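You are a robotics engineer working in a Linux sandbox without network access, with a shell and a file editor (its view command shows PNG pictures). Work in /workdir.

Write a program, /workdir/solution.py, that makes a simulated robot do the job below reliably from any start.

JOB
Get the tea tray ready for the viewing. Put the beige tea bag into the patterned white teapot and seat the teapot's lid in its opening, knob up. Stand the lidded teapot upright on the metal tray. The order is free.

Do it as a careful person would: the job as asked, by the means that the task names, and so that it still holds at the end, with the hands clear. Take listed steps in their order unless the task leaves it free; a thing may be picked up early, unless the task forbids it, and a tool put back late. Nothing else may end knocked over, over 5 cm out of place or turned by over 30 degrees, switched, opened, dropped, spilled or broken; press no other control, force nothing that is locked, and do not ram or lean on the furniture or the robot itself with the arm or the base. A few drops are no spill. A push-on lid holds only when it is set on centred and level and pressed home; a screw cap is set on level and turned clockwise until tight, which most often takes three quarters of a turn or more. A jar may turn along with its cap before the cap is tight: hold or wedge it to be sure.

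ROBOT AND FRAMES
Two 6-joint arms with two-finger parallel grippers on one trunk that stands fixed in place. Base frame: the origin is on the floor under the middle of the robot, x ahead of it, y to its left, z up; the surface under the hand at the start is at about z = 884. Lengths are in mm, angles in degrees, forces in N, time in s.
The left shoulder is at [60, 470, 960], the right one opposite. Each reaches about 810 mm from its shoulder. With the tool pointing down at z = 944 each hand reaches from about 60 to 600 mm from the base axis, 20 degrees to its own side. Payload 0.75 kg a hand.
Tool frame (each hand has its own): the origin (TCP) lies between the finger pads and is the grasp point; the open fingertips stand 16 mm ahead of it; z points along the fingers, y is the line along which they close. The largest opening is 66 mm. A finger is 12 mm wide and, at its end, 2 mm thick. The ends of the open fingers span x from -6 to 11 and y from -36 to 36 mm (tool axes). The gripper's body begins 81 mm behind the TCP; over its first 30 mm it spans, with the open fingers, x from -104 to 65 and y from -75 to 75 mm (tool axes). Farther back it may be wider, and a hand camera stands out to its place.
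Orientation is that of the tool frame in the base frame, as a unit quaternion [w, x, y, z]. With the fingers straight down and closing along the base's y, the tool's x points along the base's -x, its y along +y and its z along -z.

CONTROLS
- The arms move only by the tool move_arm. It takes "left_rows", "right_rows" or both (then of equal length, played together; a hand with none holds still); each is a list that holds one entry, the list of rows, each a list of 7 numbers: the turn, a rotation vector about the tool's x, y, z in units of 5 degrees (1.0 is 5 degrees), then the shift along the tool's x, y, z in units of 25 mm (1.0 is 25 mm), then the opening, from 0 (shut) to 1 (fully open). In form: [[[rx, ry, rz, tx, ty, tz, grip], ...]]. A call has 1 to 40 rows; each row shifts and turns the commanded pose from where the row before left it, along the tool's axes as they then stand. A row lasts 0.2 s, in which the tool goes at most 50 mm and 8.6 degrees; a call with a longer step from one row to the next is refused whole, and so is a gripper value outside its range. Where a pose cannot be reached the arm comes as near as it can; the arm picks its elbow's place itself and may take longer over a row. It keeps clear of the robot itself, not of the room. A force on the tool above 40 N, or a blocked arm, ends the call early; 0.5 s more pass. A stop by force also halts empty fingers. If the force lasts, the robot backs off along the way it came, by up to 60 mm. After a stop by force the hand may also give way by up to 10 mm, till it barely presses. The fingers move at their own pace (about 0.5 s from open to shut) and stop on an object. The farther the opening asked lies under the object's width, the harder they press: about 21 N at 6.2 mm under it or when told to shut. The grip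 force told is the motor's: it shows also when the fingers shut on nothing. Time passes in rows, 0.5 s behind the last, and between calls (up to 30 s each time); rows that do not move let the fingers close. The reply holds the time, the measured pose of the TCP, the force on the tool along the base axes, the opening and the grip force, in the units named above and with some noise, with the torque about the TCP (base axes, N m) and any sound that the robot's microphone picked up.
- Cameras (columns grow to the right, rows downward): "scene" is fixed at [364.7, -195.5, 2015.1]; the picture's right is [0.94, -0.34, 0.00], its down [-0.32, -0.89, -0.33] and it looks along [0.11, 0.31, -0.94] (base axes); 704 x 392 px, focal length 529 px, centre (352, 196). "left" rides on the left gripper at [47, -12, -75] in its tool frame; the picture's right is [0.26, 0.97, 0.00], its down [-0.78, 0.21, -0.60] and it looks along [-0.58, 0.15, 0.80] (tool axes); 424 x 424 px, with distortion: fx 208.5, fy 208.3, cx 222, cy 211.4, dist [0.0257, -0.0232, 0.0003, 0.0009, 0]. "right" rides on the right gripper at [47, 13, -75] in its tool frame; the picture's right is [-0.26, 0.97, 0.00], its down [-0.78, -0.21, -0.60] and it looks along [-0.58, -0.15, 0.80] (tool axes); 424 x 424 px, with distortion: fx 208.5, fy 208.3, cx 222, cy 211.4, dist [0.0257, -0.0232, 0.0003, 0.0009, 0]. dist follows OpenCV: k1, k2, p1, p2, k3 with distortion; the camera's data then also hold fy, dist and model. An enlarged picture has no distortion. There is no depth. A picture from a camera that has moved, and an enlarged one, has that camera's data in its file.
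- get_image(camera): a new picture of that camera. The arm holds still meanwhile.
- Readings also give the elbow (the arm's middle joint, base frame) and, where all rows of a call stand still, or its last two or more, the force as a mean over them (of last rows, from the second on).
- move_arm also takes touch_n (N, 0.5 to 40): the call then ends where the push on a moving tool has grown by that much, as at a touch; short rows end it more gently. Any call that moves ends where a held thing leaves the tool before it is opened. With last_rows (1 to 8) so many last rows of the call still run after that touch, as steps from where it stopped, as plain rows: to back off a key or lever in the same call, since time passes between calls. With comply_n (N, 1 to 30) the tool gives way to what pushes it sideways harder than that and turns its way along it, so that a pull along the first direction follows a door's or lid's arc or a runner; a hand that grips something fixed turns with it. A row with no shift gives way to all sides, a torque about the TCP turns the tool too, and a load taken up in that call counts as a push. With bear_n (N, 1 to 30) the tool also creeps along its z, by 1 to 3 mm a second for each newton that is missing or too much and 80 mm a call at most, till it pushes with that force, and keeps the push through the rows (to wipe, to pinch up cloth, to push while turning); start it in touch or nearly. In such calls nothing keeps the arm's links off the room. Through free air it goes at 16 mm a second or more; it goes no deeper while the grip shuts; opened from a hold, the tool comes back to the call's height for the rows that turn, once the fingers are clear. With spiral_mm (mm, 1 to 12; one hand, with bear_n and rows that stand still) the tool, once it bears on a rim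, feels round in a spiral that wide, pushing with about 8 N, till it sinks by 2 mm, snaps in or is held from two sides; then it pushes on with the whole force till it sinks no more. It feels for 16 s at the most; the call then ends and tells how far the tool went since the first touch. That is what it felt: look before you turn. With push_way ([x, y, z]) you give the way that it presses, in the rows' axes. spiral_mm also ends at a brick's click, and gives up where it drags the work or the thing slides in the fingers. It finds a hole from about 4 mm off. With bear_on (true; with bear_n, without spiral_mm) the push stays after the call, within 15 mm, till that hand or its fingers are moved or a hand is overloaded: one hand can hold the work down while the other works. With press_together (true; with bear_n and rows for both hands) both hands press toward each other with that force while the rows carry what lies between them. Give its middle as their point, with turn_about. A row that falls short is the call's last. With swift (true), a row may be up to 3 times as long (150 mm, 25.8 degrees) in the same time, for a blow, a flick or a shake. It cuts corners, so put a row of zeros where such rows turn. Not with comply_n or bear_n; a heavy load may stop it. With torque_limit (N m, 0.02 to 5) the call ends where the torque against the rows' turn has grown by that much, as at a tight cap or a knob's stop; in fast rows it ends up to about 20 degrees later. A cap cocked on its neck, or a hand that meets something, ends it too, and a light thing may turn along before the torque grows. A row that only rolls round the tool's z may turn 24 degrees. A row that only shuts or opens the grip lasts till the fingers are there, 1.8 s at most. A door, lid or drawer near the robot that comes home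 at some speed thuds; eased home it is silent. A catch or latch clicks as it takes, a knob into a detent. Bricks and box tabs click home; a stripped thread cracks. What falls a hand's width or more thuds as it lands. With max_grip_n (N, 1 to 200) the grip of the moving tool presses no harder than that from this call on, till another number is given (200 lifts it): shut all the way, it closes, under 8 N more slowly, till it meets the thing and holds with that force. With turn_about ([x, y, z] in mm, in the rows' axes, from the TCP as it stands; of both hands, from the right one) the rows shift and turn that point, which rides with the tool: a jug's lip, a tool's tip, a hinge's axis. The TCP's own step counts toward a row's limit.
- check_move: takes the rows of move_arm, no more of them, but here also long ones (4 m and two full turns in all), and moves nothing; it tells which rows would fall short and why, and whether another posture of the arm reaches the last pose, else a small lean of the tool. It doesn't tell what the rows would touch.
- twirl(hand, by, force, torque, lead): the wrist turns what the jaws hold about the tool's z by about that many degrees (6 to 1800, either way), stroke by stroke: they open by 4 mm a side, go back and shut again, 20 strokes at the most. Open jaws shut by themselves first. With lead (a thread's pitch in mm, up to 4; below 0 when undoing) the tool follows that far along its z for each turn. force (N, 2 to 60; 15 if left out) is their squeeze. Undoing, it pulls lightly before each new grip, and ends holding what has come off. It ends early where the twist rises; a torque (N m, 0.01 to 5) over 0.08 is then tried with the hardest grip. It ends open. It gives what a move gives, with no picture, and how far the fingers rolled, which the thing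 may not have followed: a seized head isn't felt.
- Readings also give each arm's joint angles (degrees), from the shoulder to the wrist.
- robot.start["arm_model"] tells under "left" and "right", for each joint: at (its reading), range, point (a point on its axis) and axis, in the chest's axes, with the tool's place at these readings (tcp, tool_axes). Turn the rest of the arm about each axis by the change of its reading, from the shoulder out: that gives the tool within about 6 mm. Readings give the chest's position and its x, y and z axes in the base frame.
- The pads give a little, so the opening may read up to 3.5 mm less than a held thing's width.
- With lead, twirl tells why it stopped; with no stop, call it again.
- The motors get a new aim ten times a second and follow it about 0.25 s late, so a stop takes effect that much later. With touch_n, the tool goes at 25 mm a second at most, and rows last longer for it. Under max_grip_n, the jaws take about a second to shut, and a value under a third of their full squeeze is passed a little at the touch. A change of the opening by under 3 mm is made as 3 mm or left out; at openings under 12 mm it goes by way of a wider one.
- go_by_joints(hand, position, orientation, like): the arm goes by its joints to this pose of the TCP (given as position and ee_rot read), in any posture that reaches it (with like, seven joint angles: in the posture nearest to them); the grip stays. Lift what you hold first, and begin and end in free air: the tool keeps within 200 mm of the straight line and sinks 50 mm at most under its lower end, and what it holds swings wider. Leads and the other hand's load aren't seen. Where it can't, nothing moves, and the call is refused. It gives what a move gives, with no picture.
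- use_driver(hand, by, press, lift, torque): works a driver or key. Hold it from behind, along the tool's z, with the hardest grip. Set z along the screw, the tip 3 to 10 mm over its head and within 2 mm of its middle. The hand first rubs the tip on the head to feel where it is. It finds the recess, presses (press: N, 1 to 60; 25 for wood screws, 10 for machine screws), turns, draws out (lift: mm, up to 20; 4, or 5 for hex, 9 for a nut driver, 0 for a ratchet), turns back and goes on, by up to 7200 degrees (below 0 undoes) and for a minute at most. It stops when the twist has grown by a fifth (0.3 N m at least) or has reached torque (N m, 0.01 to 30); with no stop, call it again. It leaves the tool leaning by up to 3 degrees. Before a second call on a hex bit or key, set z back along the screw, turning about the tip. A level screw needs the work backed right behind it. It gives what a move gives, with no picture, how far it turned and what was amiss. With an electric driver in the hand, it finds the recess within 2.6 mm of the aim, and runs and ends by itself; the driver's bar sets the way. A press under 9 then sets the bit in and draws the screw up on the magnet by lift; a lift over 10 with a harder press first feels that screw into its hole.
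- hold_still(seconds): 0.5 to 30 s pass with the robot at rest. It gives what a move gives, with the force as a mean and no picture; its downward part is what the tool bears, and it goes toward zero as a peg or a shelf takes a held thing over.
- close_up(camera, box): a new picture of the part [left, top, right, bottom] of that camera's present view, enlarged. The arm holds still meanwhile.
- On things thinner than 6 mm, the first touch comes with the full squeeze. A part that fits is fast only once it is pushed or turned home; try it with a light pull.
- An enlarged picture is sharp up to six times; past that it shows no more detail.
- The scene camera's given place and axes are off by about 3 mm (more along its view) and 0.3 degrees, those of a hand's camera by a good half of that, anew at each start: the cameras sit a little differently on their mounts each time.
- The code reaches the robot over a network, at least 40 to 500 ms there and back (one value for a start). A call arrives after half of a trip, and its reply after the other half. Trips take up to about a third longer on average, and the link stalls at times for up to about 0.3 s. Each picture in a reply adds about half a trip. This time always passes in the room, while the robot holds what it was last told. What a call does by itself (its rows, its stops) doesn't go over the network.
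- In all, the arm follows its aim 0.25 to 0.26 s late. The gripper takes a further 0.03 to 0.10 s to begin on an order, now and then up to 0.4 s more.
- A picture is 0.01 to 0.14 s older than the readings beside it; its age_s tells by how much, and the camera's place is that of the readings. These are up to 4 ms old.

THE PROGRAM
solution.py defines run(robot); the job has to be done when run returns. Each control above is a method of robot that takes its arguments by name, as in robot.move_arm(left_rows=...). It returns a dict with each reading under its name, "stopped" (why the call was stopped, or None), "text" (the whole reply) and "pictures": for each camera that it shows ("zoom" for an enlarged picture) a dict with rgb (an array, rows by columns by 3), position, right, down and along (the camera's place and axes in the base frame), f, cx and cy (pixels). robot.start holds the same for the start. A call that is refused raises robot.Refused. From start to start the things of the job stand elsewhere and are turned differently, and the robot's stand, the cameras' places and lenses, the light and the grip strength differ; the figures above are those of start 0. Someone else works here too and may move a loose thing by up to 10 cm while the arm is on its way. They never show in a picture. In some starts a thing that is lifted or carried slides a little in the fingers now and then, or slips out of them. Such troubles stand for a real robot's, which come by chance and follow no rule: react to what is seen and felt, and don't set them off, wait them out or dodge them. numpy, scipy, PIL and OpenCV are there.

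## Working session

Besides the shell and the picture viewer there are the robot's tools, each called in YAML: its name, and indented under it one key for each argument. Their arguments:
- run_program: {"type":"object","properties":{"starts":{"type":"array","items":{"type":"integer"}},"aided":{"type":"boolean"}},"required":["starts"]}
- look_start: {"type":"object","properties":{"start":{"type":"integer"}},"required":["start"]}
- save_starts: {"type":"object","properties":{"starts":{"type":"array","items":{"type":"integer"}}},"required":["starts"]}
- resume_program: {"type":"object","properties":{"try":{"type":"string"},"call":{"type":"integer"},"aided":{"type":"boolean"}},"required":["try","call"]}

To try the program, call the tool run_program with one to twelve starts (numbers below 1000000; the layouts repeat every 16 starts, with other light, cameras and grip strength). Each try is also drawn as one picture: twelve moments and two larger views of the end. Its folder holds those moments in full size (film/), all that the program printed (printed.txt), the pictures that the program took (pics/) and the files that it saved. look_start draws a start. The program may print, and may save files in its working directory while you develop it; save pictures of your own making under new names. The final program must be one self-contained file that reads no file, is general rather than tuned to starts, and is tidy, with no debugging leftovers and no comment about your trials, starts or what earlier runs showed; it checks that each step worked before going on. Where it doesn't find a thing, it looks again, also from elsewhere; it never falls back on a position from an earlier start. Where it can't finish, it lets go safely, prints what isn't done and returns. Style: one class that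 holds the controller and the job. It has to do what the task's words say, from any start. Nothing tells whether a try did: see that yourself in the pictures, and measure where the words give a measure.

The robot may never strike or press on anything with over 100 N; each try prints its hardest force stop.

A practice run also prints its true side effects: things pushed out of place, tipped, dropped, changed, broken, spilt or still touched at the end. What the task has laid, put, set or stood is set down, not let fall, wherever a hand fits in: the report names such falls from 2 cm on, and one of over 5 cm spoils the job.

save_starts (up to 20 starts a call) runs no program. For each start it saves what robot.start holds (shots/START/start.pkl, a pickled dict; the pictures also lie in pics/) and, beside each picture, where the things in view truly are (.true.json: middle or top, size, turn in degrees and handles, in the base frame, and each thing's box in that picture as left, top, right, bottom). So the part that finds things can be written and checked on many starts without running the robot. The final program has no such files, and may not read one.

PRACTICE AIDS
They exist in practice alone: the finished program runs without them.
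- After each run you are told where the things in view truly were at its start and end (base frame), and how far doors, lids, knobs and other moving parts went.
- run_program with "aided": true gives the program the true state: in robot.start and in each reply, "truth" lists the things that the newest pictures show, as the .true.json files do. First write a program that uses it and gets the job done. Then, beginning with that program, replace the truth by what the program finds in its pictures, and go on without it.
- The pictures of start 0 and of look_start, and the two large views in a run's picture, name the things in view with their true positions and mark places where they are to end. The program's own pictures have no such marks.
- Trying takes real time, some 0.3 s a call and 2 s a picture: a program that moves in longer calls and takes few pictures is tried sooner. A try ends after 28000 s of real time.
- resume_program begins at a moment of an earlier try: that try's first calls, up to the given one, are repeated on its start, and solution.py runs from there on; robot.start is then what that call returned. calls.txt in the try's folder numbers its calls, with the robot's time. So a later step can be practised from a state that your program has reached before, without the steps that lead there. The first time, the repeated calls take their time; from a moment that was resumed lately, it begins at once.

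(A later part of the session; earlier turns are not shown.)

```bash
cd /workdir && cat sight.py things.py
```

```text
    # ---- pictures

    @staticmethod
    def as_view(picture, camera):
        axes = np.array([picture["right"], picture["down"], picture["along"]], float).T
        rgb = np.ascontiguousarray(picture["rgb"], np.uint8)
        return SimpleNamespace(camera=camera, eye=np.array(picture["position"], float), f=picture["f"],
                               axes=Rotation.from_matrix(axes).as_matrix(), rgb=rgb.astype(np.float32),
                               centre=np.array([picture["cx"], picture["cy"]]) - 0.5,
                               grey=cv2.cvtColor(rgb, cv2.COLOR_RGB2GRAY).astype(np.float32))

    def view(self, camera, point=None, reach=None):
        """A new picture, enlarged to show reach mm all round the point if one is given."""
        whole = self.as_view(self.robot.start["pictures"][camera], camera)
        size = np.array(whole.grey.shape[::-1])
        box = np.r_[0, 0, size]
        if camera in SIDES:
            whole.joints = self.joints(camera)
            self.place_view(whole)
        if point is not None:
            half = size / 2 * np.clip(2 * reach * whole.f / np.linalg.norm(point - whole.eye) / size[1], 1 / 6, 1)
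            middle = np.clip(self.project(whole, point), half, size - half)
            box = np.r_[middle - half, middle + half].round()
        return self.close_up(camera, box)

    def close_up(self, camera, box=HAND_VIEW):
        view = self.as_view(self.call("close_up", camera=camera, box=[int(v) for v in box])["pictures"]["zoom"], camera)
        view.free = self.free_of_fingers(view)
        if camera in SIDES:
            R = view.axes @ self.mount[camera].axes.T
            view.joints = self.inverse(camera, view.eye - R @ self.mount[camera].eye, R)
            self.place_view(view)
        return view

    @staticmethod
    def free_of_fingers(view):
        """A map that is 0 on and beside the black fingers, which unlike shadows reach into a hand's picture from its edge."""
        dark = np.pad((view.grey < 0.25 * np.percentile(view.grey, 90)) & (view.camera in SIDES), 1, constant_values=True)
        patches = cv2.connectedComponents(np.uint8(dark))[1]
        return cv2.erode(np.float32(patches != patches[0, 0])[1:-1, 1:-1], np.ones((5, 5)))

    def place_view(self, view):
        mount = self.mount[view.camera]
        view.pose = p, R = self.true_pose(view.camera, view.joints)
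        view.eye, view.axes = p + R @ (mount.eye + mount.shift), R @ mount.axes

    @staticmethod
    def project(view, points):
        d = (points - view.eye) @ view.axes
        return d[..., :2] / np.maximum(d[..., 2:], 1e-3) * view.f + view.centre

    @staticmethod
    def sample(image, pixels):
        """The image at these pixels; NaN outside of it."""
        flat = np.clip(pixels, -9, 9999).astype(np.float32).reshape(-1, pixels.shape[-2], 2)
        values = cv2.remap(image, flat[..., 0], flat[..., 1], cv2.INTER_LINEAR, borderValue=(math.nan,) * 4)
        return values.reshape(pixels.shape[:-1] + image.shape[2:])

    @staticmethod
    def lattice(reach, step):
        steps = step * np.arange(-round(reach / step), round(reach / step) + 1)
        return np.stack(np.meshgrid(steps, steps, [0.0]), axis=-1)[:, :, 0]

    # ---- outlines in pictures

    def outline(self, view, shape, at, lean=np.eye(3), gap=3.0):
        """The edges of a turned shape as the view sees them: points and outward ways, in the shape's own axes."""
        eye = lean.T @ (view.eye - at)
        rings = np.array(shape.smooth + shape.sharp)
        points, ways = [], []
        for i, (radius, height, bead) in enumerate(rings):
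            count = max(int(2 * np.pi * (radius + bead) / gap), 24)
            spoke = self.way(np.arange(count) * 360 / count)
            ring = radius * spoke + height * UP
            outward = self.unit(np.cross(np.cross(UP, spoke), eye - ring))
            ring += bead * outward
            support = np.c_[np.linalg.norm(outward[:, :2], axis=1), outward[:, 2], np.ones(count)] @ rings.T
            hiding = (rings[:, 0] > 10) & ((rings[:, 1] > height) | (i < len(shape.smooth)))
            seen = ~np.any(support[:, hiding] > support[:, [i]] + 0.15, axis=1)
            points.append(ring[seen])
            ways.append(outward[seen])
        return np.vstack(points), np.vstack(ways)

    def tray_outline(self, yaw):
        quarter = self.way(np.array([0] * 8 + [22, 45, 68] + [90] * 12))
        points = TRAY_CORNER * quarter + np.r_[TRAY_SIZE - TRAY_CORNER, 0.6 * TRAY_RIM]
        points[:8, 1] *= (np.arange(8) + 0.5) / 8
        points[11:, 0] *= (np.arange(12) + 0.5) / 12
        mirrors = np.array([[x, y, 1] for x in (-1, 1) for y in (-1, 1)])[:, None]
        return [(part * mirrors).reshape(-1, 3) @ self.about_z(yaw).T for part in (points, quarter)]

    def across(self, view, points, outward):
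        """Pixels of an outline's points and their outward ways in the picture."""
        at = self.project(view, points)
        return at, self.unit(self.project(view, points + 0.1 * outward) - at)

    @staticmethod
    def grain(view, blur, signed=False, faint=0.4):
        """The way of every brightness slope that is more than faint, as a complex number; squared unless signed."""
        grey = cv2.GaussianBlur(view.grey, (0, 0), 0.8)
        slope = (cv2.Sobel(grey, -1, 1, 0) + 1j * cv2.Sobel(grey, -1, 0, 1)) / 8
        field = (slope / np.hypot(np.abs(slope), 2 * np.median(np.abs(slope)) + faint)) ** (2 - signed)
        field *= 1 if signed else view.free
        return cv2.GaussianBlur(np.dstack([field.real, field.imag]).astype(np.float32), (0, 0), max(blur, 0.3))

    def agreement(self, view, grain, points, outward, shifts=np.zeros((1, 3)), signed=False):
        """How well the grain runs along an outline, for each of its shifts: about 0 by chance, 1 at best."""
        normal = (self.across(view, points, outward)[1] @ [1, 1j]) ** (2 - signed)
        field = np.nan_to_num(self.sample(grain, self.project(view, points + shifts[:, None])))
        return (field[..., 0] @ normal.real + field[..., 1] @ normal.imag) / len(points)

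    def seek(self, view, shape, near, reach, step, plane=np.eye(3), lean=np.eye(3)):
        """Places for a shape within reach of a point, as (score, place) with the best first."""
        grain = self.grain(view, 0.4 * step * view.f / np.linalg.norm(near - view.eye), shape.signed)
        cell = self.lattice(min(7 * step, reach), step).reshape(-1, 3) @ plane.T
        found = []
        for middle in near + self.lattice(reach, 15 * step + 0.1).reshape(-1, 3) @ plane.T:
            if np.isfinite(self.sample(view.grey, self.project(view, middle + cell[:, None] + 40 * UP))).any():
                points, outward = (part @ lean.T for part in self.outline(view, shape, middle, lean, 5.0))
                score = self.agreement(view, grain, middle + points, outward, cell, shape.signed)
                found.append((score.max(), middle + cell[score.argmax()]))
        found.sort(key=lambda pair: -pair[0])
        return [(score, at) for i, (score, at) in enumerate(found[:40])
                if all(np.linalg.norm(at - other) > 30 for _, other in found[:i])]

    def edges(self, view, points, outward, reach, signed):
        """Seeks the strongest edge across each point; if signed, one that is brighter on its outer side."""
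        at, normal = self.across(view, points, outward)
        along = normal[:, ::-1] * [-1, 1]
        steps = np.arange(-reach - 2, reach + 2.01, 0.5)
        rays = at[:, None] + steps[:, None] * normal[:, None]
        profile = np.mean([self.sample(view.grey, rays + k * along[:, None]) for k in range(-2, 3)], axis=0)
        slope = np.nan_to_num(2 * gaussian_filter1d(profile, 2.0, axis=1, order=1, mode="nearest"))
        slope = slope if signed else np.abs(slope)
        best = slope[:, 4:-4].argmax(axis=1) + 4
        before, peak, after = (slope[np.arange(len(best)), best + k] for k in (-1, 0, 1))
        offset = steps[best] + 0.5 * np.clip(0.5 * (before - after) / np.minimum(before - 2 * peak + after, -1e-6), -1, 1)
        free = self.sample(view.free, rays[:, 3:-3]).min(axis=1) > (-1 if signed else 0.5)
        return at + offset[:, None] * normal, normal, free & (peak > 0.6)

    def fit_outline(self, view, outline, firmness, signed, reaches):
        """Fits outline(x) -> (points, outward ways) to the picture's edges. Gives x and the share that agrees."""
        x = np.zeros(len(firmness))
        for reach in reaches:
            found, normal, used = self.edges(view, *outline(x), reach, signed)

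            def gaps(x):
                return np.sum((self.project(view, outline(x)[0]) - found) * normal, axis=1)

            def misfit(x):
                gap = gaps(x)[used]
                return np.r_[0.4 * np.sign(gap) * np.sqrt(np.log1p((gap / 0.4) ** 2)), x * firmness]

            x = least_squares(misfit, x, max_nfev=20).x
        return x, np.mean(used & (np.abs(gaps(x)) < 0.7))

    def fit(self, view, shape, at, lean=np.eye(3), rise=0.05, tilt=0.05, reaches=(6, 4, 2, 2)):
        """Fits a turned shape; rise and tilt hold its height and lean back. It tilts about its first sharp ring."""
        points, outward = self.outline(view, shape, at, lean, 2.0)
        pivot = shape.sharp[0][1] * UP

        def pose(x):
            R = self.turn([x[3], x[4], 0]) @ lean
            return at + x[:3] + (lean - R) @ pivot, R

        def placed(x):
            p, R = pose(x)
            return p + points @ R.T, outward @ R.T

        x, share = self.fit_outline(view, placed, np.array([1e-3, 1e-3, rise, tilt, tilt]), shape.signed, reaches)
        p, R = pose(x)
        score = self.agreement(view, self.grain(view, 0.8, shape.signed), *placed(x), signed=shape.signed)[0]
        glare = np.mean(self.sample(cv2.erode(view.grey, np.ones((5, 5))), self.project(view, placed(x)[0])) > 245)
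        return SimpleNamespace(at=p, lean=R, top=p + R @ pivot, share=share, score=score / max(1 - glare, 0.6))

    def pinpoint(self, view, shape, near, reach):
        """The best fit of an upright shape within reach of a point; a hand's distance from it is sought, too."""
        if view.camera == "scene":
            for span, step in ((reach, 3.0), (5, 1.0)):
                near = (self.seek(view, shape, near, span, step) or [(0, near)])[0][1]
            return self.fit(view, shape, near, rise=3.0, tilt=3.0)
        ray = self.unit(view.eye - near - shape.sharp[0][1] * UP)
        across = self.unit(np.cross(ray, view.axes[:, 1]))
        plane = np.c_[across, np.cross(ray, across), ray]
        starts = [at for nearer in np.linspace(-1, 1, 9) * min(reach, 24)
                  for _, rough in self.seek(view, shape, near + nearer * ray, reach, 3.0, plane)[:1]
                  for _, at in self.seek(view, shape, rough, 7, 1.0, plane)]
        best = max((self.fit(view, shape, at) for at in starts + [near]), key=lambda fit: fit.share + fit.score)
        return max(best, self.fit(view, shape, best.at, best.lean), key=lambda fit: fit.share + fit.score)

    def find_mount(self, view):
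        """Finds how the camera truly sits on the hand from the outline of the open fingertips."""
        points, edge, outward = [], [], []
        for side in (-1, 1):
            for back in range(2, 26, 2):
                points.append([-1.5 - 0.33 * back, side * (33 + 0.085 * back), 15.2 - back])
                edge.append([0.33, -0.085 * side, 1])
                outward.append([-1, 0, 0])
            for x in range(7):
                points.append([0.5 + x, side * 33, 15.2])
                edge.append([1, 0, 0])
                outward.append([0, 0, 1])
        mount = self.mount[view.camera]
        own = SimpleNamespace(**{**vars(view), "eye": mount.eye, "axes": mount.axes})
        across = self.unit(np.cross(edge, points - mount.eye))
        across *= np.sign(np.sum(across * outward, axis=1, keepdims=True))
        shift, share = self.fit_outline(own, lambda x: (points - x, across), np.full(3, 1e-3), True, (14, 8, 3, 3))
        if share > 0.8 and np.linalg.norm(shift) < 12:
            mount.shift = shift
            self.place_view(view)

    # ---- things in pictures

    def beyond_tray(self, points, tray=None):
        """How far points lie beyond the tray's flat, along its length and its width."""
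        tray = tray or self.tray
        return np.abs((points[..., :2] - tray.at[:2]) @ self.about_z(tray.yaw)[:2, :2]) - TRAY_FLAT

    def at_a_cup(self, points):
        return np.any([np.linalg.norm((points - cup)[..., :2], axis=-1) < 75 for cup in self.tray.cups], axis=0)

    def off_the_pot(self, points):
        return np.linalg.norm((points - self.pot.at)[..., :2], axis=-1) > 45

    def on_bare_counter(self, points):
        return self.off_the_pot(points) & (self.beyond_tray(points).max(axis=-1) > 25)

    def floor_under(self, point):
        return COUNTER_Z + TRAY_FLOOR * (self.beyond_tray(point).max() < 0)

    def is_white(self, view, point):
        grey = self.sample(view.grey, self.project(view, point + self.lattice(18, 3.0)))
        return bool(np.percentile(np.nan_to_num(grey), 20) > 0.55 * np.percentile(view.grey, 80))

    @staticmethod
    def peaks(score, places, least, apart):
        """A map's peaks as (score, place), with the best first."""
        found = (score > least) & (score == cv2.dilate(score, np.ones((apart, apart))))
        return sorted(zip(score[found], places[found]), key=lambda pair: -pair[0])

    def around(self, image, radius):
        """Twelve copies of a map, shifted so that each shows one of the neighbours at that radius."""
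        spokes = (radius * self.way(np.arange(0, 360, 30))[:, :2]).round().astype(int)
        return np.array([np.roll(image, spoke, (0, 1)) for spoke in spokes])

    def spout_holes(self, view, near, reach):
        """The places under dark dots with a bright lip, as the spout's mouth is."""
        places = near + self.lattice(reach + 7, 1.0)
        pixels = self.project(view, places + POT_HEIGHT * UP)
        grey = np.nan_to_num(self.sample(cv2.GaussianBlur(view.grey, (0, 0), 0.6), pixels))
        lip = np.sort(np.max([self.around(grey, radius) for radius in (3.2, 4.6, 6)], axis=0), axis=0)[1]
        depth = (lip - 1.3 * cv2.blur(grey, (3, 3))) / np.percentile(view.grey, 80)
        return [at for _, at in self.peaks(depth[7:-7, 7:-7], places[7:-7, 7:-7], 0.3, 15)]

    def seek_pot(self, view, near, reach):
        found = self.seek(view, OPEN_POT, near, reach, 4.0)[:2]
        return self.seek(view, LIDDED_POT, near, reach, 3.0)[:3] + found if self.bag_in else found

    def measure_pot(self, view, near):
        """The open or lidded pot near a point, as a body at the right distance from a spout's mouth, or None."""
        holes = self.spout_holes(view, near, 110 + SPOUT_OUT)[:8]
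        places = np.reshape(np.reshape(holes, (-1, 1, 3)) + SPOUT_OUT * self.way(np.arange(360.0)), (-1, 3))
        for shape, least in ((OPEN_POT, 0.8), (LIDDED_POT, 0.22))[:1 + self.bag_in] if holes else ():
            grain = self.grain(view, 1.5 * view.f / np.linalg.norm(near - view.eye), shape.signed)
            points, outward = self.outline(view, shape, near)
            score = self.agreement(view, grain, near + points, outward, places - near, shape.signed)
            best = np.argmax(score - 0.4 * self.at_a_cup(places))
            hole, at = holes[best // 360], places[best]
            fit = self.pinpoint(view, shape, np.r_[at[:2], self.floor_under(at)], 4)
            lidded = self.is_white(view, fit.top)
            if (fit.score > least and lidded == (shape is LIDDED_POT)
                    and abs(np.linalg.norm((fit.at - hole)[:2]) - SPOUT_OUT) < 7):
                at = np.r_[fit.at[:2], self.floor_under(at)]
                return SimpleNamespace(at=at, yaw=self.heading(at - hole), lidded=lidded,
                                       shut=lidded and not self.lid_gapes(view, at))
        return None

    def lid_gapes(self, view, at):
        """Whether a dark crescent of the mouth shows beside the lid; one that outlasts reseating is more likely a shadow."""
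        spokes = self.way(np.arange(0, 360, 5.0))[:, None] * np.arange(24, 37, 0.4)[:, None]
        grey = self.sample(view.grey, self.project(view, at + POT_HEIGHT * UP + spokes))
        banks = np.minimum(grey[:, :8].max(axis=1), grey[:, -12:].max(axis=1))[:, None]
        return np.sum((banks > 0.5 * np.median(np.nan_to_num(grey))) & (grey < 0.5 * banks)) > 12 + 5 * self.seatings

    def seek_lid(self, view, near, reach):
        found = [(score - 0.2 * (not self.on_bare_counter(at)), at) for score, at in self.seek(view, LID, near, reach, 3.0)
                 if self.off_the_pot(at) and not self.at_a_cup(at)]
        return sorted(found, key=lambda pair: -pair[0])

    def fit_underside(self, view, near):
        leans = [np.eye(3), *self.about_z(np.arange(0, 360, 10)) @ self.about_y(UNDERSIDE_TILT)]
        starts = [(score, at, lean) for lean in leans
                  for score, at in self.seek(view, UNDERSIDE, near + UNDERSIDE_HEIGHT * UP, 30, 1.0, lean=lean)[:1]]
        return [self.fit(view, UNDERSIDE, at, lean, 1.0, 0.2, (3, 2, 2))
                for _, at, lean in sorted(starts, key=lambda start: -start[0])[:4]]

    def measure_lid(self, view, near):
        """The lid at about this point, or None; if it lies overturned, the fit of its underside goes with it."""
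        near = np.r_[near[:2], self.floor_under(near)]
        upright = self.pinpoint(view, LID, near, 20)
        others = self.fit_underside(view, near) if upright.score + upright.share < 1.2 else []
        fit = max([upright] + [fit for fit in others if fit.score > 0.5 and fit.share > 0.42],
                  key=lambda fit: fit.score + fit.share)
        if fit.score > 0.33 and self.is_white(view, fit.top) and self.off_the_pot(fit.at):
            return SimpleNamespace(at=np.r_[fit.at[:2], self.floor_under(fit.at)], underside=None if fit is upright else fit)
        return None

    @staticmethod
    def yellowness(rgb):
        return (rgb[..., 0] - rgb[..., 2]) / (rgb.sum(axis=-1) + 60)

    def seek_bag(self, view, near, reach):
        """Places of bag-sized patches that are yellower than all round them, as (score, place) with the best first."""
        places = near + self.lattice(reach + 45, 3.0)
        rgb = self.sample(view.rgb, self.project(view, places + 8 * UP))
        lit = np.nan_to_num(rgb.max(axis=-1)) > 0.3 * np.percentile(view.grey, 90)
        yellow = cv2.blur(np.where(lit, self.yellowness(rgb), np.median(self.yellowness(view.rgb))), (7, 7))
        score = yellow - np.sort(self.around(yellow, 14), axis=0)[-2]
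        return self.peaks(np.where(self.on_bare_counter(places), score, 0), places, 0.008, 21)

    def measure_bag(self, view, near):
        """The place and heading of a bag that lies at about this point, or None."""
        rgb = self.sample(view.rgb, self.project(view, near + self.lattice(50, 1.0) + 8 * UP))
        lit = np.nan_to_num(rgb.max(axis=-1)) > 0.3 * np.percentile(view.grey, 90)
        if lit[42:59, 42:59].mean() < 0.7:
            return None
        ground = np.percentile(self.yellowness(rgb[lit]), 35)
        yellow = cv2.GaussianBlur(np.where(lit, self.yellowness(rgb) - ground, 0), (0, 0), 1.0)
        level = np.median(yellow[42:59, 42:59])
        tinted = np.uint8(yellow > min(0.6 * level, 0.045))
        patches = cv2.connectedComponents(cv2.morphologyEx(tinted, cv2.MORPH_OPEN, np.ones((7, 7))))[1]
        if not (0.035 < level < 0.3 and patches[50, 50]):
            return None
        patch, grey = np.uint8(patches == patches[50, 50]), np.nan_to_num(rgb.mean(axis=-1))
        round_it = cv2.dilate(patch, np.ones((21, 21))) > cv2.dilate(patch, np.ones((9, 9)))
        (x, y), sides, yaw = cv2.minAreaRect(cv2.findNonZero(patch))
        if (min(sides) > 20 and 26 < max(sides) < 62 and np.mean(tinted[round_it]) < 0.15
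                and np.mean(grey[round_it] > np.median(grey[patch > 0])) > 0.3):
            return SimpleNamespace(at=near + [x - 50, y - 50, 0], yaw=yaw)
        return None

    def colours_on(self, view, middle, radius, plane=np.eye(3)):
        """The colours that the view shows on a disc."""
        disc = self.lattice(radius, 1.0)
        rgb = self.sample(cv2.GaussianBlur(view.rgb, (0, 0), 1.5), self.project(view, middle + disc @ plane.T))
        return rgb[(np.linalg.norm(disc, axis=-1) < radius) & np.isfinite(rgb[..., 0])]

    def beige_in_mouth(self, view, at):
        rgb = self.colours_on(view, at + POT_HEIGHT * UP, 30) + 5
        red, blue = rgb[:, 0], rgb[:, 2]
        return bool(np.percentile(red - np.percentile(red / blue, 30) * blue, 98) > 0.25 * (np.median(rgb) + 15))

    def match_tray(self, view, near, reach, step, yaws):
        """The best score, place and heading for the tray's rim."""
        grain = self.grain(view, max(0.5 * step, 4) * view.f / np.linalg.norm(near - view.eye), faint=8.0)
        shifts = self.lattice(reach, step).reshape(-1, 3)
        best = -1, near, 0
        for yaw in yaws:
            points, outward = self.tray_outline(yaw)
            score = self.agreement(view, grain, near + points, outward, shifts)
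            if score.max() > best[0]:
                best = score.max(), near + shifts[score.argmax()], yaw
        return best

    def seek_tray(self, view, near, reach):
        return [self.match_tray(view, near, min(reach, 420), 10.0, range(0, 180, 5))[:2]]

    def measure_tray(self, view, near):
        """The tray at about this point, with the cups on it as columns of (place, radius, top), or None."""
        _, at, yaw = self.match_tray(view, near, 30, 6.0, range(0, 180, 3))
        score, at, yaw = self.match_tray(view, at, 9, 1.0, yaw + np.arange(-3, 3.1, 0.5))
        if score < 0.24:
            return None
        tray, top = SimpleNamespace(at=at, yaw=yaw, cups=[], columns=[]), COUNTER_Z + TRAY_FLOOR + CUP_HEIGHT
        others = [self.pot.at] if self.pot else []
        for score, cup in self.seek(view, CUP, at + TRAY_FLOOR * UP, 210, 2.0):
            apart = all(np.linalg.norm(cup - other) > 70 for other in others + tray.cups)
            if score > 0.5 and apart and self.beyond_tray(cup, tray).max() < 10:
                tray.cups.append(cup)
                tray.columns += [(cup, 44, top)] + [(handle, 11, top - 6) for handle in self.cup_handles(view, cup)]
        return tray

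    def cup_handles(self, view, at):
        """Where a cup's handle may be: two edges run out from the cup there for a handle's length, and no farther."""
        grain = self.grain(view, 0.7, faint=1.0)
        turns = self.about_z(np.arange(0, 360, 3))

        def edges(outs):
            points = np.array([[out, side, 48] for out in outs for side in (-6, 6)])
            return np.array([self.agreement(view, grain, at + points @ R.T, np.tile(R[:, 1], (len(points), 1)))[0]
                             for R in turns])

        score = edges(range(48, 63, 2)) - np.maximum(maximum_filter1d(edges(range(76, 100, 4)), 5, mode="wrap"), 0)
        likely = (score > 0.7 * score.max()) & (score == maximum_filter1d(score, 9, mode="wrap"))
        return at + 58 * turns[likely, :, 0]
```

```bash
cd /workdir && sed -n 1,380p job.py
```

```text
    # ---- choosing poses

    def obstacles(self, *names):
        """The cups and the named things as upright columns of (place, radius, top)."""
        columns = list(self.tray.columns)
        if "pot" in names:
            columns += [(self.pot.at + along * self.way(self.pot.yaw), radius, self.pot.at[2] + top)
                        for along, radius, top in POT_COLUMNS + ((0, 25, 121),) * self.pot.lidded]
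        if "lid" in names and self.lid and not self.pot.lidded:
            columns.append((self.lid.at, 35, self.lid.at[2] + 32))
        return columns

    @staticmethod
    def squeeze(room):
        """The cost of having only so much room."""
        return np.where(room > 3, 0.2 * np.maximum(30 - room, 0) ** 2 + 10 * np.maximum(9 - room, 0) ** 2, NEVER)

    def strain(self, hand, p, R):
        """The cost of poses near the joints' limits; a nearly straight elbow turns friction into false force."""
        error = self.belief[self.slot[hand]]
        q = self.inverse(hand, p - error[8:11], R) - error[:6]
        leeway = self.leeway(q)
        cost = 3 * np.maximum(12 - leeway, 0) + 0.15 * np.maximum(58 - q[..., 2], 0) ** 2
        return np.where((leeway > 3) & (q[..., 2] > 36), cost, NEVER)

    def crowding(self, p, R, width, columns):
        """The cost of the hand coming near the columns, or its body near the counter."""
        fingers = [[3 + x * (5 + 0.33 * back), y * (width / 2 + 3 + 0.42 * back), 16 - back]
                   for back in (0, 22, 44, 66, 88) for x in (-1, 1) for y in (-1, 1)]
        points = p[..., None, :] + np.vstack([HAND_BODY, fingers]) @ R.swapaxes(-1, -2)
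        room = points[..., :len(HAND_BODY), 2].min(axis=-1) - COUNTER_Z
        for at, radius, top in columns:
            gap = np.maximum(np.linalg.norm((points - at)[..., :2], axis=-1) - radius, points[..., 2] - top)
            room = np.minimum(room, gap.min(axis=-1))
        return 0.5 * np.maximum(25 - room, 0) ** 2

    def hardship(self, hand, R, tips, backs, columns, width, ahead=0.0):
        """The cost of each attitude for fingertips that stand so far back from the tips."""
        return sum(4 * self.strain(hand, p, R) + self.crowding(p, R, width, columns)
                   for p in (tip - R @ (FINGERTIP + [-ahead, 0, back]) for tip in tips for back in backs))

    def stances(self, hand, tips, backs, columns, width=40, most=45, roll=0, ahead=0.0):
        """The costs of attitudes that lean away from the shoulder, and these attitudes, by heading and lean."""
        aside, lean = np.arange(-90, 91, 7.5)[:, None], np.arange(0, most + 1, 3)
        R = self.attitude(self.heading(tips[0] - self.shoulder(hand)) + aside, lean, roll)
        return lean + 0.4 * np.abs(aside) + self.hardship(hand, R, tips, backs, columns, width, ahead), R

    def cheapest(self, cost, choices, what):
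        self.require(cost.min() < NEVER, f"{what} is out of reach")
        return choices[np.unravel_index(cost.argmin(), cost.shape)]

    # ---- getting about

    def overhead(self, hand, p, R):
        """The pose raised to the height for free travel, and drawn in if that is out of reach."""
        p = np.r_[p[:2], max(p[2], CLEAR_Z)]
        inward = self.way(self.heading(self.shoulder(hand) - p))
        for _ in range(20):
            if self.joints_for(hand, p, R)[2] > 45:
                break
            p = p + 10 * inward
        return p

    def rise(self, hand):
        p, R = self.true_pose(hand)
        if p[2] < CLEAR_Z - 25:
            self.line(hand, self.overhead(hand, p, R), R, 30)

    def travel(self, hand, p, R):
        """Goes over everything to a pose in free air."""
        self.rise(hand)
        top = self.overhead(hand, p, R)
        self.swing(hand, top, R)
        if np.linalg.norm(top - p) > 1:
            self.line(hand, p, R, 25)
        self.require(np.linalg.norm(self.true_pose(hand)[0] - p) < 35, f"the {hand} arm falls short of its aim")

    def back_off(self, hand, distance, step=15.0):
        p, R = self.true_pose(hand)
        self.line(hand, p - distance * R[:, 2], R, step)

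    def park(self, *hands):
        for hand in hands:
            heading = 60 if hand == "left" else 0
            place = self.shoulder(hand) + 240 * self.way(heading) + 210 * UP
            if np.linalg.norm(self.true_pose(hand)[0] - place) > 60:
                self.travel(hand, place, self.attitude(heading))

    def look_at(self, hand, point, back, roll=0, ahead=0.0):
        """Points the fingertips at a point from so far back, or the camera from farther off if need be."""
        for ahead, back in [ahead, back] + np.arange(0, 130, 12)[:, None] * [2, 1]:
            cost, R = self.stances(hand, [point], [back], self.obstacles("pot", "lid"), 66, 42, roll, ahead)
            if cost.min() < 90:
                break
        R = self.cheapest(cost, R, "a place to look from")
        self.travel(hand, point - R @ (FINGERTIP + [-ahead, 0, back]), R)

    # ---- finding things

    def nearer_hand(self, point):
        return min(SIDES, key=lambda hand: np.linalg.norm(point - self.shoulder(hand)))

    def may_be_at(self, point):
        """Whether a place is within reach, and not one where a closer look has found nothing."""
        return (np.linalg.norm(point - self.shoulder(self.nearer_hand(point))) < 790
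                and all(np.linalg.norm(point - wrong) > 30 for wrong in self.mistaken))

    def lookouts(self, last, by_hand):
        """Ever more thorough looks: each is a camera, with the middle and the reach of what it is to search."""
        yield "scene", WORK_MIDDLE, 540
        for x, y in ((-110, 270), (-110, -270), (-110, 0), (170, 200), (170, -200)):
            yield "scene", WORK_MIDDLE + [x, y, 0], 250
        for roll in (0, 50, -50) if last and by_hand else ():
            hand = self.nearer_hand(last.at)
            self.look_at(hand, last.at + POT_HEIGHT * UP, 90, roll, 50)
            yield hand, last.at, 150
        for hand, heading in (("left", 0), ("left", -30), ("left", -60), ("right", 60), ("right", 30)) * by_hand:
            self.park(*(other for other in SIDES if other != hand))
            below = np.r_[(self.shoulder(hand) + 320 * self.way(heading))[:2], COUNTER_Z]
            self.travel(hand, below + 245 * UP, self.attitude(heading))
            yield hand, below, 260

    def find(self, last, seek, measure, size, by_hand=True):
        """Looks for a thing where it last was, then everywhere; each likely place gets an enlarged picture."""
        last = last if last and self.may_be_at(last.at) else None
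        found = last and measure(self.view("scene", last.at, size), last.at)
        if found:
            return SimpleNamespace(**vars(found), by_hand=False)
        for camera, middle, reach in self.lookouts(last, by_hand):
            for at in [at for _, at in seek(self.view(camera, middle, reach), middle, reach) if self.may_be_at(at)][:4]:
                found = measure(self.view(camera, at, size), at)
                if found:
                    self.park(*SIDES)
                    return SimpleNamespace(**vars(found), by_hand=camera in SIDES)
        self.mistaken = []
        return None

    def require_there(self, there, name, place=None):
        """Counts a hand's close look that does not bear out a find, and notes the place to pass it over next time."""
        if not there:
            self.misses += 1
            self.mistaken += [] if place is None else [place]
        self.require(there, f"{name} is not where it was seen")

    def in_scene(self, at, yaw):
        """Whether the scene camera shows the pot's body and spout when it stands at these places."""
        view = self.as_view(self.robot.start["pictures"]["scene"], "scene")
        half = np.array(view.grey.shape[::-1]) / 2
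        body, spout = (np.abs(self.project(view, at + POT_HEIGHT * UP - out * self.way(yaw)) - half) for out in (0, SPOUT_OUT))
        return np.all((body < half - 24) & (spout < half - 6), axis=-1)

    def pot_stands_out_of_scene(self):
        """Whether the pot was left where the scene camera does not show it, and a hand still finds it there."""
        if not self.pot or self.in_scene(self.pot.at, self.pot.yaw):
            return False
        hand = self.nearer_hand(self.pot.at)
        self.look_at(hand, self.pot.at + POT_HEIGHT * UP, 80, ahead=-10)
        there = self.see_pot(hand, 21)
        self.park(hand)
        return bool(there)

    def survey(self):
        self.park(*SIDES)
        tray = self.find(self.tray, self.seek_tray, self.measure_tray, 250)
        self.require(tray, "the tray is not to be seen")
        self.tray = tray
        if not self.pot_stands_out_of_scene():
            pot = self.find(self.pot, self.seek_pot, self.measure_pot, 200)
            self.require(pot, "the teapot is not to be seen")
            self.pot = pot
            self.learn_from_scene("pot", pot.at, 30 if pot.by_hand else 2.5 if pot.lidded else 1.2)
            self.lid_seated = self.lid_seated and pot.shut
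        self.ground += [self.pot.at, tray.at]

    def see_pot(self, hand, *reaches):
        """Looks for the pot from where the hand is, and takes in what that tells of pot and arm; None if not seen."""
        view = self.close_up(hand)
        if self.opening[hand] == 1 and not self.mount[hand].shift.any():
            self.find_mount(view)
        shape, least = (LIDDED_POT, 0.3) if self.pot.lidded else (OPEN_POT, 0.42 if self.load else 0.7)
        for tries, reach in enumerate(reaches):
            fit = self.pinpoint(view, shape, self.pot.at, reach)
            if fit.share > 0.48 and fit.score > least + 0.1 * tries and not self.at_a_cup(fit.at):
                spread = [2, 2, 2, 3, 3] if self.pot.lidded else np.array([0.7, 0.7, 0.9, 0.7, 0.7]) / fit.share
                at = self.learn_from_hand(view, "pot", fit, self.floor_under(self.pot.at), spread)
                if at is not None:
                    self.pot.at = at
                    return view
        return None

    def calibrate(self, hand):
        """Learns how the arm and its camera truly stand from looks at the pot, which has to stay put meanwhile."""
        before, at, seen = (self.belief, self.doubt), self.pot.at, 0
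        try:
            for back, roll in ((95, 0), (60, 45), (50, -30), (85, -15), (75, 20)):
                if seen < 3:
                    self.look_at(hand, self.pot.at + POT_HEIGHT * UP, back, roll)
                    seen += bool(self.see_pot(hand, 45))
            self.survey()
            self.require(np.linalg.norm(self.pot.at - at) < 8, "the teapot was moved")
            self.require(seen, f"the {hand} hand does not see the teapot")
        except RuntimeError:
            self.belief, self.doubt = before
            raise
        self.calibrated.add(hand)

    def choose_hand(self, name, place, taking, placing):
        """The hand that best takes a thing and places it; failing that, one that can pass it on over the counter."""
        direct = min(SIDES, key=lambda hand: np.min(taking[hand] + placing[hand]))
        hand = direct if np.min(taking[direct] + placing[direct]) < 900 else min(SIDES, key=lambda hand: np.min(taking[hand]))
        if np.min(taking[hand]) >= NEVER:
            self.mistaken.append(place)
            raise RuntimeError(f"{name} seems to be out of reach")
        if hand not in self.calibrated:
            self.calibrate(hand)
        return hand

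    # ---- the tea bag

    def bag_stances(self, hand):
        cost, R = self.stances(hand, [self.bag.at + 3 * UP], (0, 70), self.obstacles("pot", "lid"), 56, 27)
        askew = (self.heading(R[..., 1]) - self.bag.yaw + 45) % 90 - 45
        return cost + 0.06 * askew**2, R

    def mouth_stances(self, hand):
        return self.stances(hand, [self.pot.at + POT_HEIGHT * UP], (-25, 30, 100), self.obstacles(), most=36)

    def holds_bag(self, hand):
        view = self.close_up(hand)
        p, R = view.pose
        ground = np.median(self.yellowness(view.rgb[view.grey >= np.percentile(view.grey, 70)]))
        return np.median(self.yellowness(self.colours_on(view, p + R @ (PAD - [6, 0, 0]), 6, R))) > ground + 0.03

    def require_bag(self, hand):
        """Checks that the bag is held; if it is not, the next pinch is to be a tighter one."""
        if not self.holds_bag(hand):
            self.bag_grip = max(self.bag_grip - 4, 16)
            raise RuntimeError("the tea bag is not in the fingers")

    def bag_shows_inside(self):
        self.park(*SIDES)
        view = self.view("scene", self.pot.at + POT_HEIGHT * UP, 100)
        fit = self.pinpoint(view, OPEN_POT, self.pot.at, 12)
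        if fit.score > 0.8 and self.beige_in_mouth(view, fit.at):
            return True
        for hand in sorted(self.calibrated, key=lambda hand: self.mouth_stances(hand)[0].min()):
            if self.mouth_stances(hand)[0].min() < NEVER:
                for roll in (0, 60, -60):
                    self.look_at(hand, self.pot.at + POT_HEIGHT * UP, 50, roll, -20)
                    view = self.see_pot(hand, 21, 110)
                    if view and self.beige_in_mouth(view, self.pot.at):
                        return True
                self.park(hand)
        return False

    def pick_up_bag(self, hand):
        for back, move in ((85, self.travel), (45, self.line)):
            R = self.cheapest(*self.bag_stances(hand), "the tea bag")
            move(hand, self.bag.at - back * R[:, 2], R)
            view = self.close_up(hand)
            seen = [self.measure_bag(view, at) for _, at in self.seek_bag(view, self.bag.at, 15)[:2]]
            self.require_there(any(seen), "the tea bag", self.bag.at)
            self.bag = next(filter(None, seen))
        self.ground.append(self.bag.at)
        R = self.cheapest(*self.bag_stances(hand), "the tea bag")
        self.grip(hand, 56)
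        p = self.bag.at - R @ FINGERTIP
        self.settle(hand, p + 28 * UP, R, 2.5, 15)
        # If the counter is met higher than believed, the bag lies that much nearer along the camera's ray.
        for _ in range(2):
            self.line(hand, p + 14 * UP, R, 6)
            self.require(self.touch_down(hand, p[2]), "the fingers do not meet the counter")
            higher, ray = self.true_pose(hand)[0][2] - p[2] - 2, view.eye - self.bag.at
            if abs(higher) < 5:
                break
            p = p + higher * ray / ray[2]
        self.grip(hand, self.bag_grip)
        self.load = SimpleNamespace(name="bag", hand=hand, base=FINGERTIP, level=self.attitude(0, 30), front=UP)
        self.back_off(hand, 45)
        self.require_bag(hand)

    def rim_shows(self, hand):
        """Whether the near side of the mouth's rim is where it should be round the dipped fingers."""
        view = self.close_up(hand)
        points, outward = self.outline(view, OPEN_POT, self.pot.at)
        near = outward @ view.pose[1][:, 0] > 0.4
        shifts = self.lattice(4, 1.0).reshape(-1, 3)
        grain = self.grain(view, 1.5, signed=True)
        return self.agreement(view, grain, self.pot.at + points[near], outward[near], shifts, True).max() > 0.55

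    def dip_bag(self, hand, tries):
        """Lowers the held bag into the pot's mouth; tells whether the pot was found and has stayed put meanwhile."""
        R, at = self.cheapest(*self.mouth_stances(hand), "the teapot"), self.pot.at
        aside = 50 * SIDES[hand] * (tries % 2)
        for away, move in (([20, aside, 105], self.travel), ([28, aside, 60], self.line)):
            move(hand, self.pot.at + POT_HEIGHT * UP - R @ away, R)
            if not self.see_pot(hand, 21, 110):
                self.survey()
                return False
            if np.linalg.norm(self.pot.at - at) > 25:
                return False
        self.require_bag(hand)
        mouth = self.pot.at + POT_HEIGHT * UP - R @ FINGERTIP
        self.line(hand, mouth - 36 * R[:, 2], R)
        self.settle(hand, mouth - 18 * R[:, 2], R, 1.5, 9)
        self.line(hand, mouth + 18 * R[2, 2] * R[:, 2], R, 8)
        if tries >= 3 or self.rim_shows(hand):
            return True
        self.back_off(hand, 65)
        return False

    def put_bag_in(self):
        bag = self.find(self.bag, self.seek_bag, self.measure_bag, 70, not self.bag_let_in)
        if not bag and self.bag_let_in:
            self.bag_in = True
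            print("Not sure: the tea bag was let into the teapot, but shows neither there nor anywhere else.")
            return
        self.require(bag, "the tea bag is not to be seen")
        self.bag, self.bag_let_in = bag, False
        hand = self.choose_hand("the tea bag", bag.at, *({hand: stances(hand)[0].min() for hand in SIDES}
                                                         for stances in (self.bag_stances, self.mouth_stances)))
        self.pick_up_bag(hand)
        self.require_there(any(self.dip_bag(hand, tries) for tries in range(5)), "the teapot")
        self.grip(hand, 35)
        self.back_off(hand, 10, 6)
        self.grip(hand, 45)
        self.load, self.bag_let_in = None, True
        self.back_off(hand, 65)
        self.rise(hand)
        self.grip(hand, 66)
        self.bag_in = self.bag_shows_inside()

    # ---- the lid

    def knob_stances(self, hand):
        columns = self.obstacles() if self.pot.lidded else self.obstacles("pot")
        return self.stances(hand, [self.lid.at + (KNOB_HEIGHT - 6) * UP], (0, 75), columns, 36)

    def seat_stances(self, hand):
        knob = self.pot.at + (LID_SEAT + KNOB_HEIGHT - 6) * UP
        return self.stances(hand, [knob, knob + 45 * UP], (0, 40), self.obstacles(), 36)

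    def holds_lid(self, hand):
        return 10 < self.reading[hand + "_grip_width"] < 18

    def pick_up_lid(self, hand):
        cost, R = self.knob_stances(hand)
        onward = np.minimum(self.seat_stances(hand)[0].min(axis=0), 900 + 2 * np.abs(3 * np.arange(cost.shape[1]) - 33))
        R, floor = self.cheapest(cost + onward, R, "the lid"), self.lid.at[2]
        for back, move in ((80, self.travel), (40, self.line)):
            move(hand, self.lid.at + KNOB_HEIGHT * UP - back * R[:, 2], R)
            view = self.close_up(hand)
            fit = self.pinpoint(view, LID, self.lid.at, 30 if back == 80 else 10)
            self.require_there(fit.score > (0.15 if self.pot.lidded else 0.27), "the lid", self.lid.at)
            if self.pot.lidded or fit.share > 0.5 or back == 80:
                spread = np.array([0.6, 0.6, 1, 2, 2]) / max(fit.share, 0.1) ** 2
                at = None if self.pot.lidded else self.learn_from_hand(view, "lid", fit, floor, spread)
                self.lid.at = fit.at + KNOB_HEIGHT * (fit.lean[:, 2] - UP) if at is None else at
        self.grip(hand, 36)
        self.settle(hand, self.lid.at + KNOB_HEIGHT * UP - R @ PAD, R, 0.7, 10)
        self.grip(hand, 0)
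        self.require(self.holds_lid(hand), "the lid's knob is not in the fingers")
        p, R = self.true_pose(hand)
        self.load = SimpleNamespace(name="lid", hand=hand, base=PAD - KNOB_HEIGHT * R[2], level=R, front=[-1, 0, 0])
        self.pot.lidded = False
        self.ground.append(self.lid.at)
        self.line(hand, p + 20 * UP, R, 8)

    def rim_stances(self, hand, rim, facing):
        """The costs of attitudes that close across an edge whose side faces that way, and these attitudes."""
        R = self.attitude(np.arange(0, 360, 15)[:, None, None], np.arange(0, 46, 5)[:, None])
        R = R @ self.about_z(self.heading(np.cross(UP, facing) @ R) + [0, 180])
        cost = 400 * np.maximum(0.92 - np.abs(R[..., 1] @ facing), 0) + 100 * (1 + R[..., 2, 2])
        return cost + self.hardship(hand, R, [rim], (0, 60), self.obstacles("pot"), 40), R

    def turn_lid_over(self):
        """Pinches the overturned lid by its raised edge and lets it down with the knob's side up."""
        facing = self.lid.underside.lean[:, 2]
        uphill = self.unit(np.cross(np.cross(facing, UP), facing))
```

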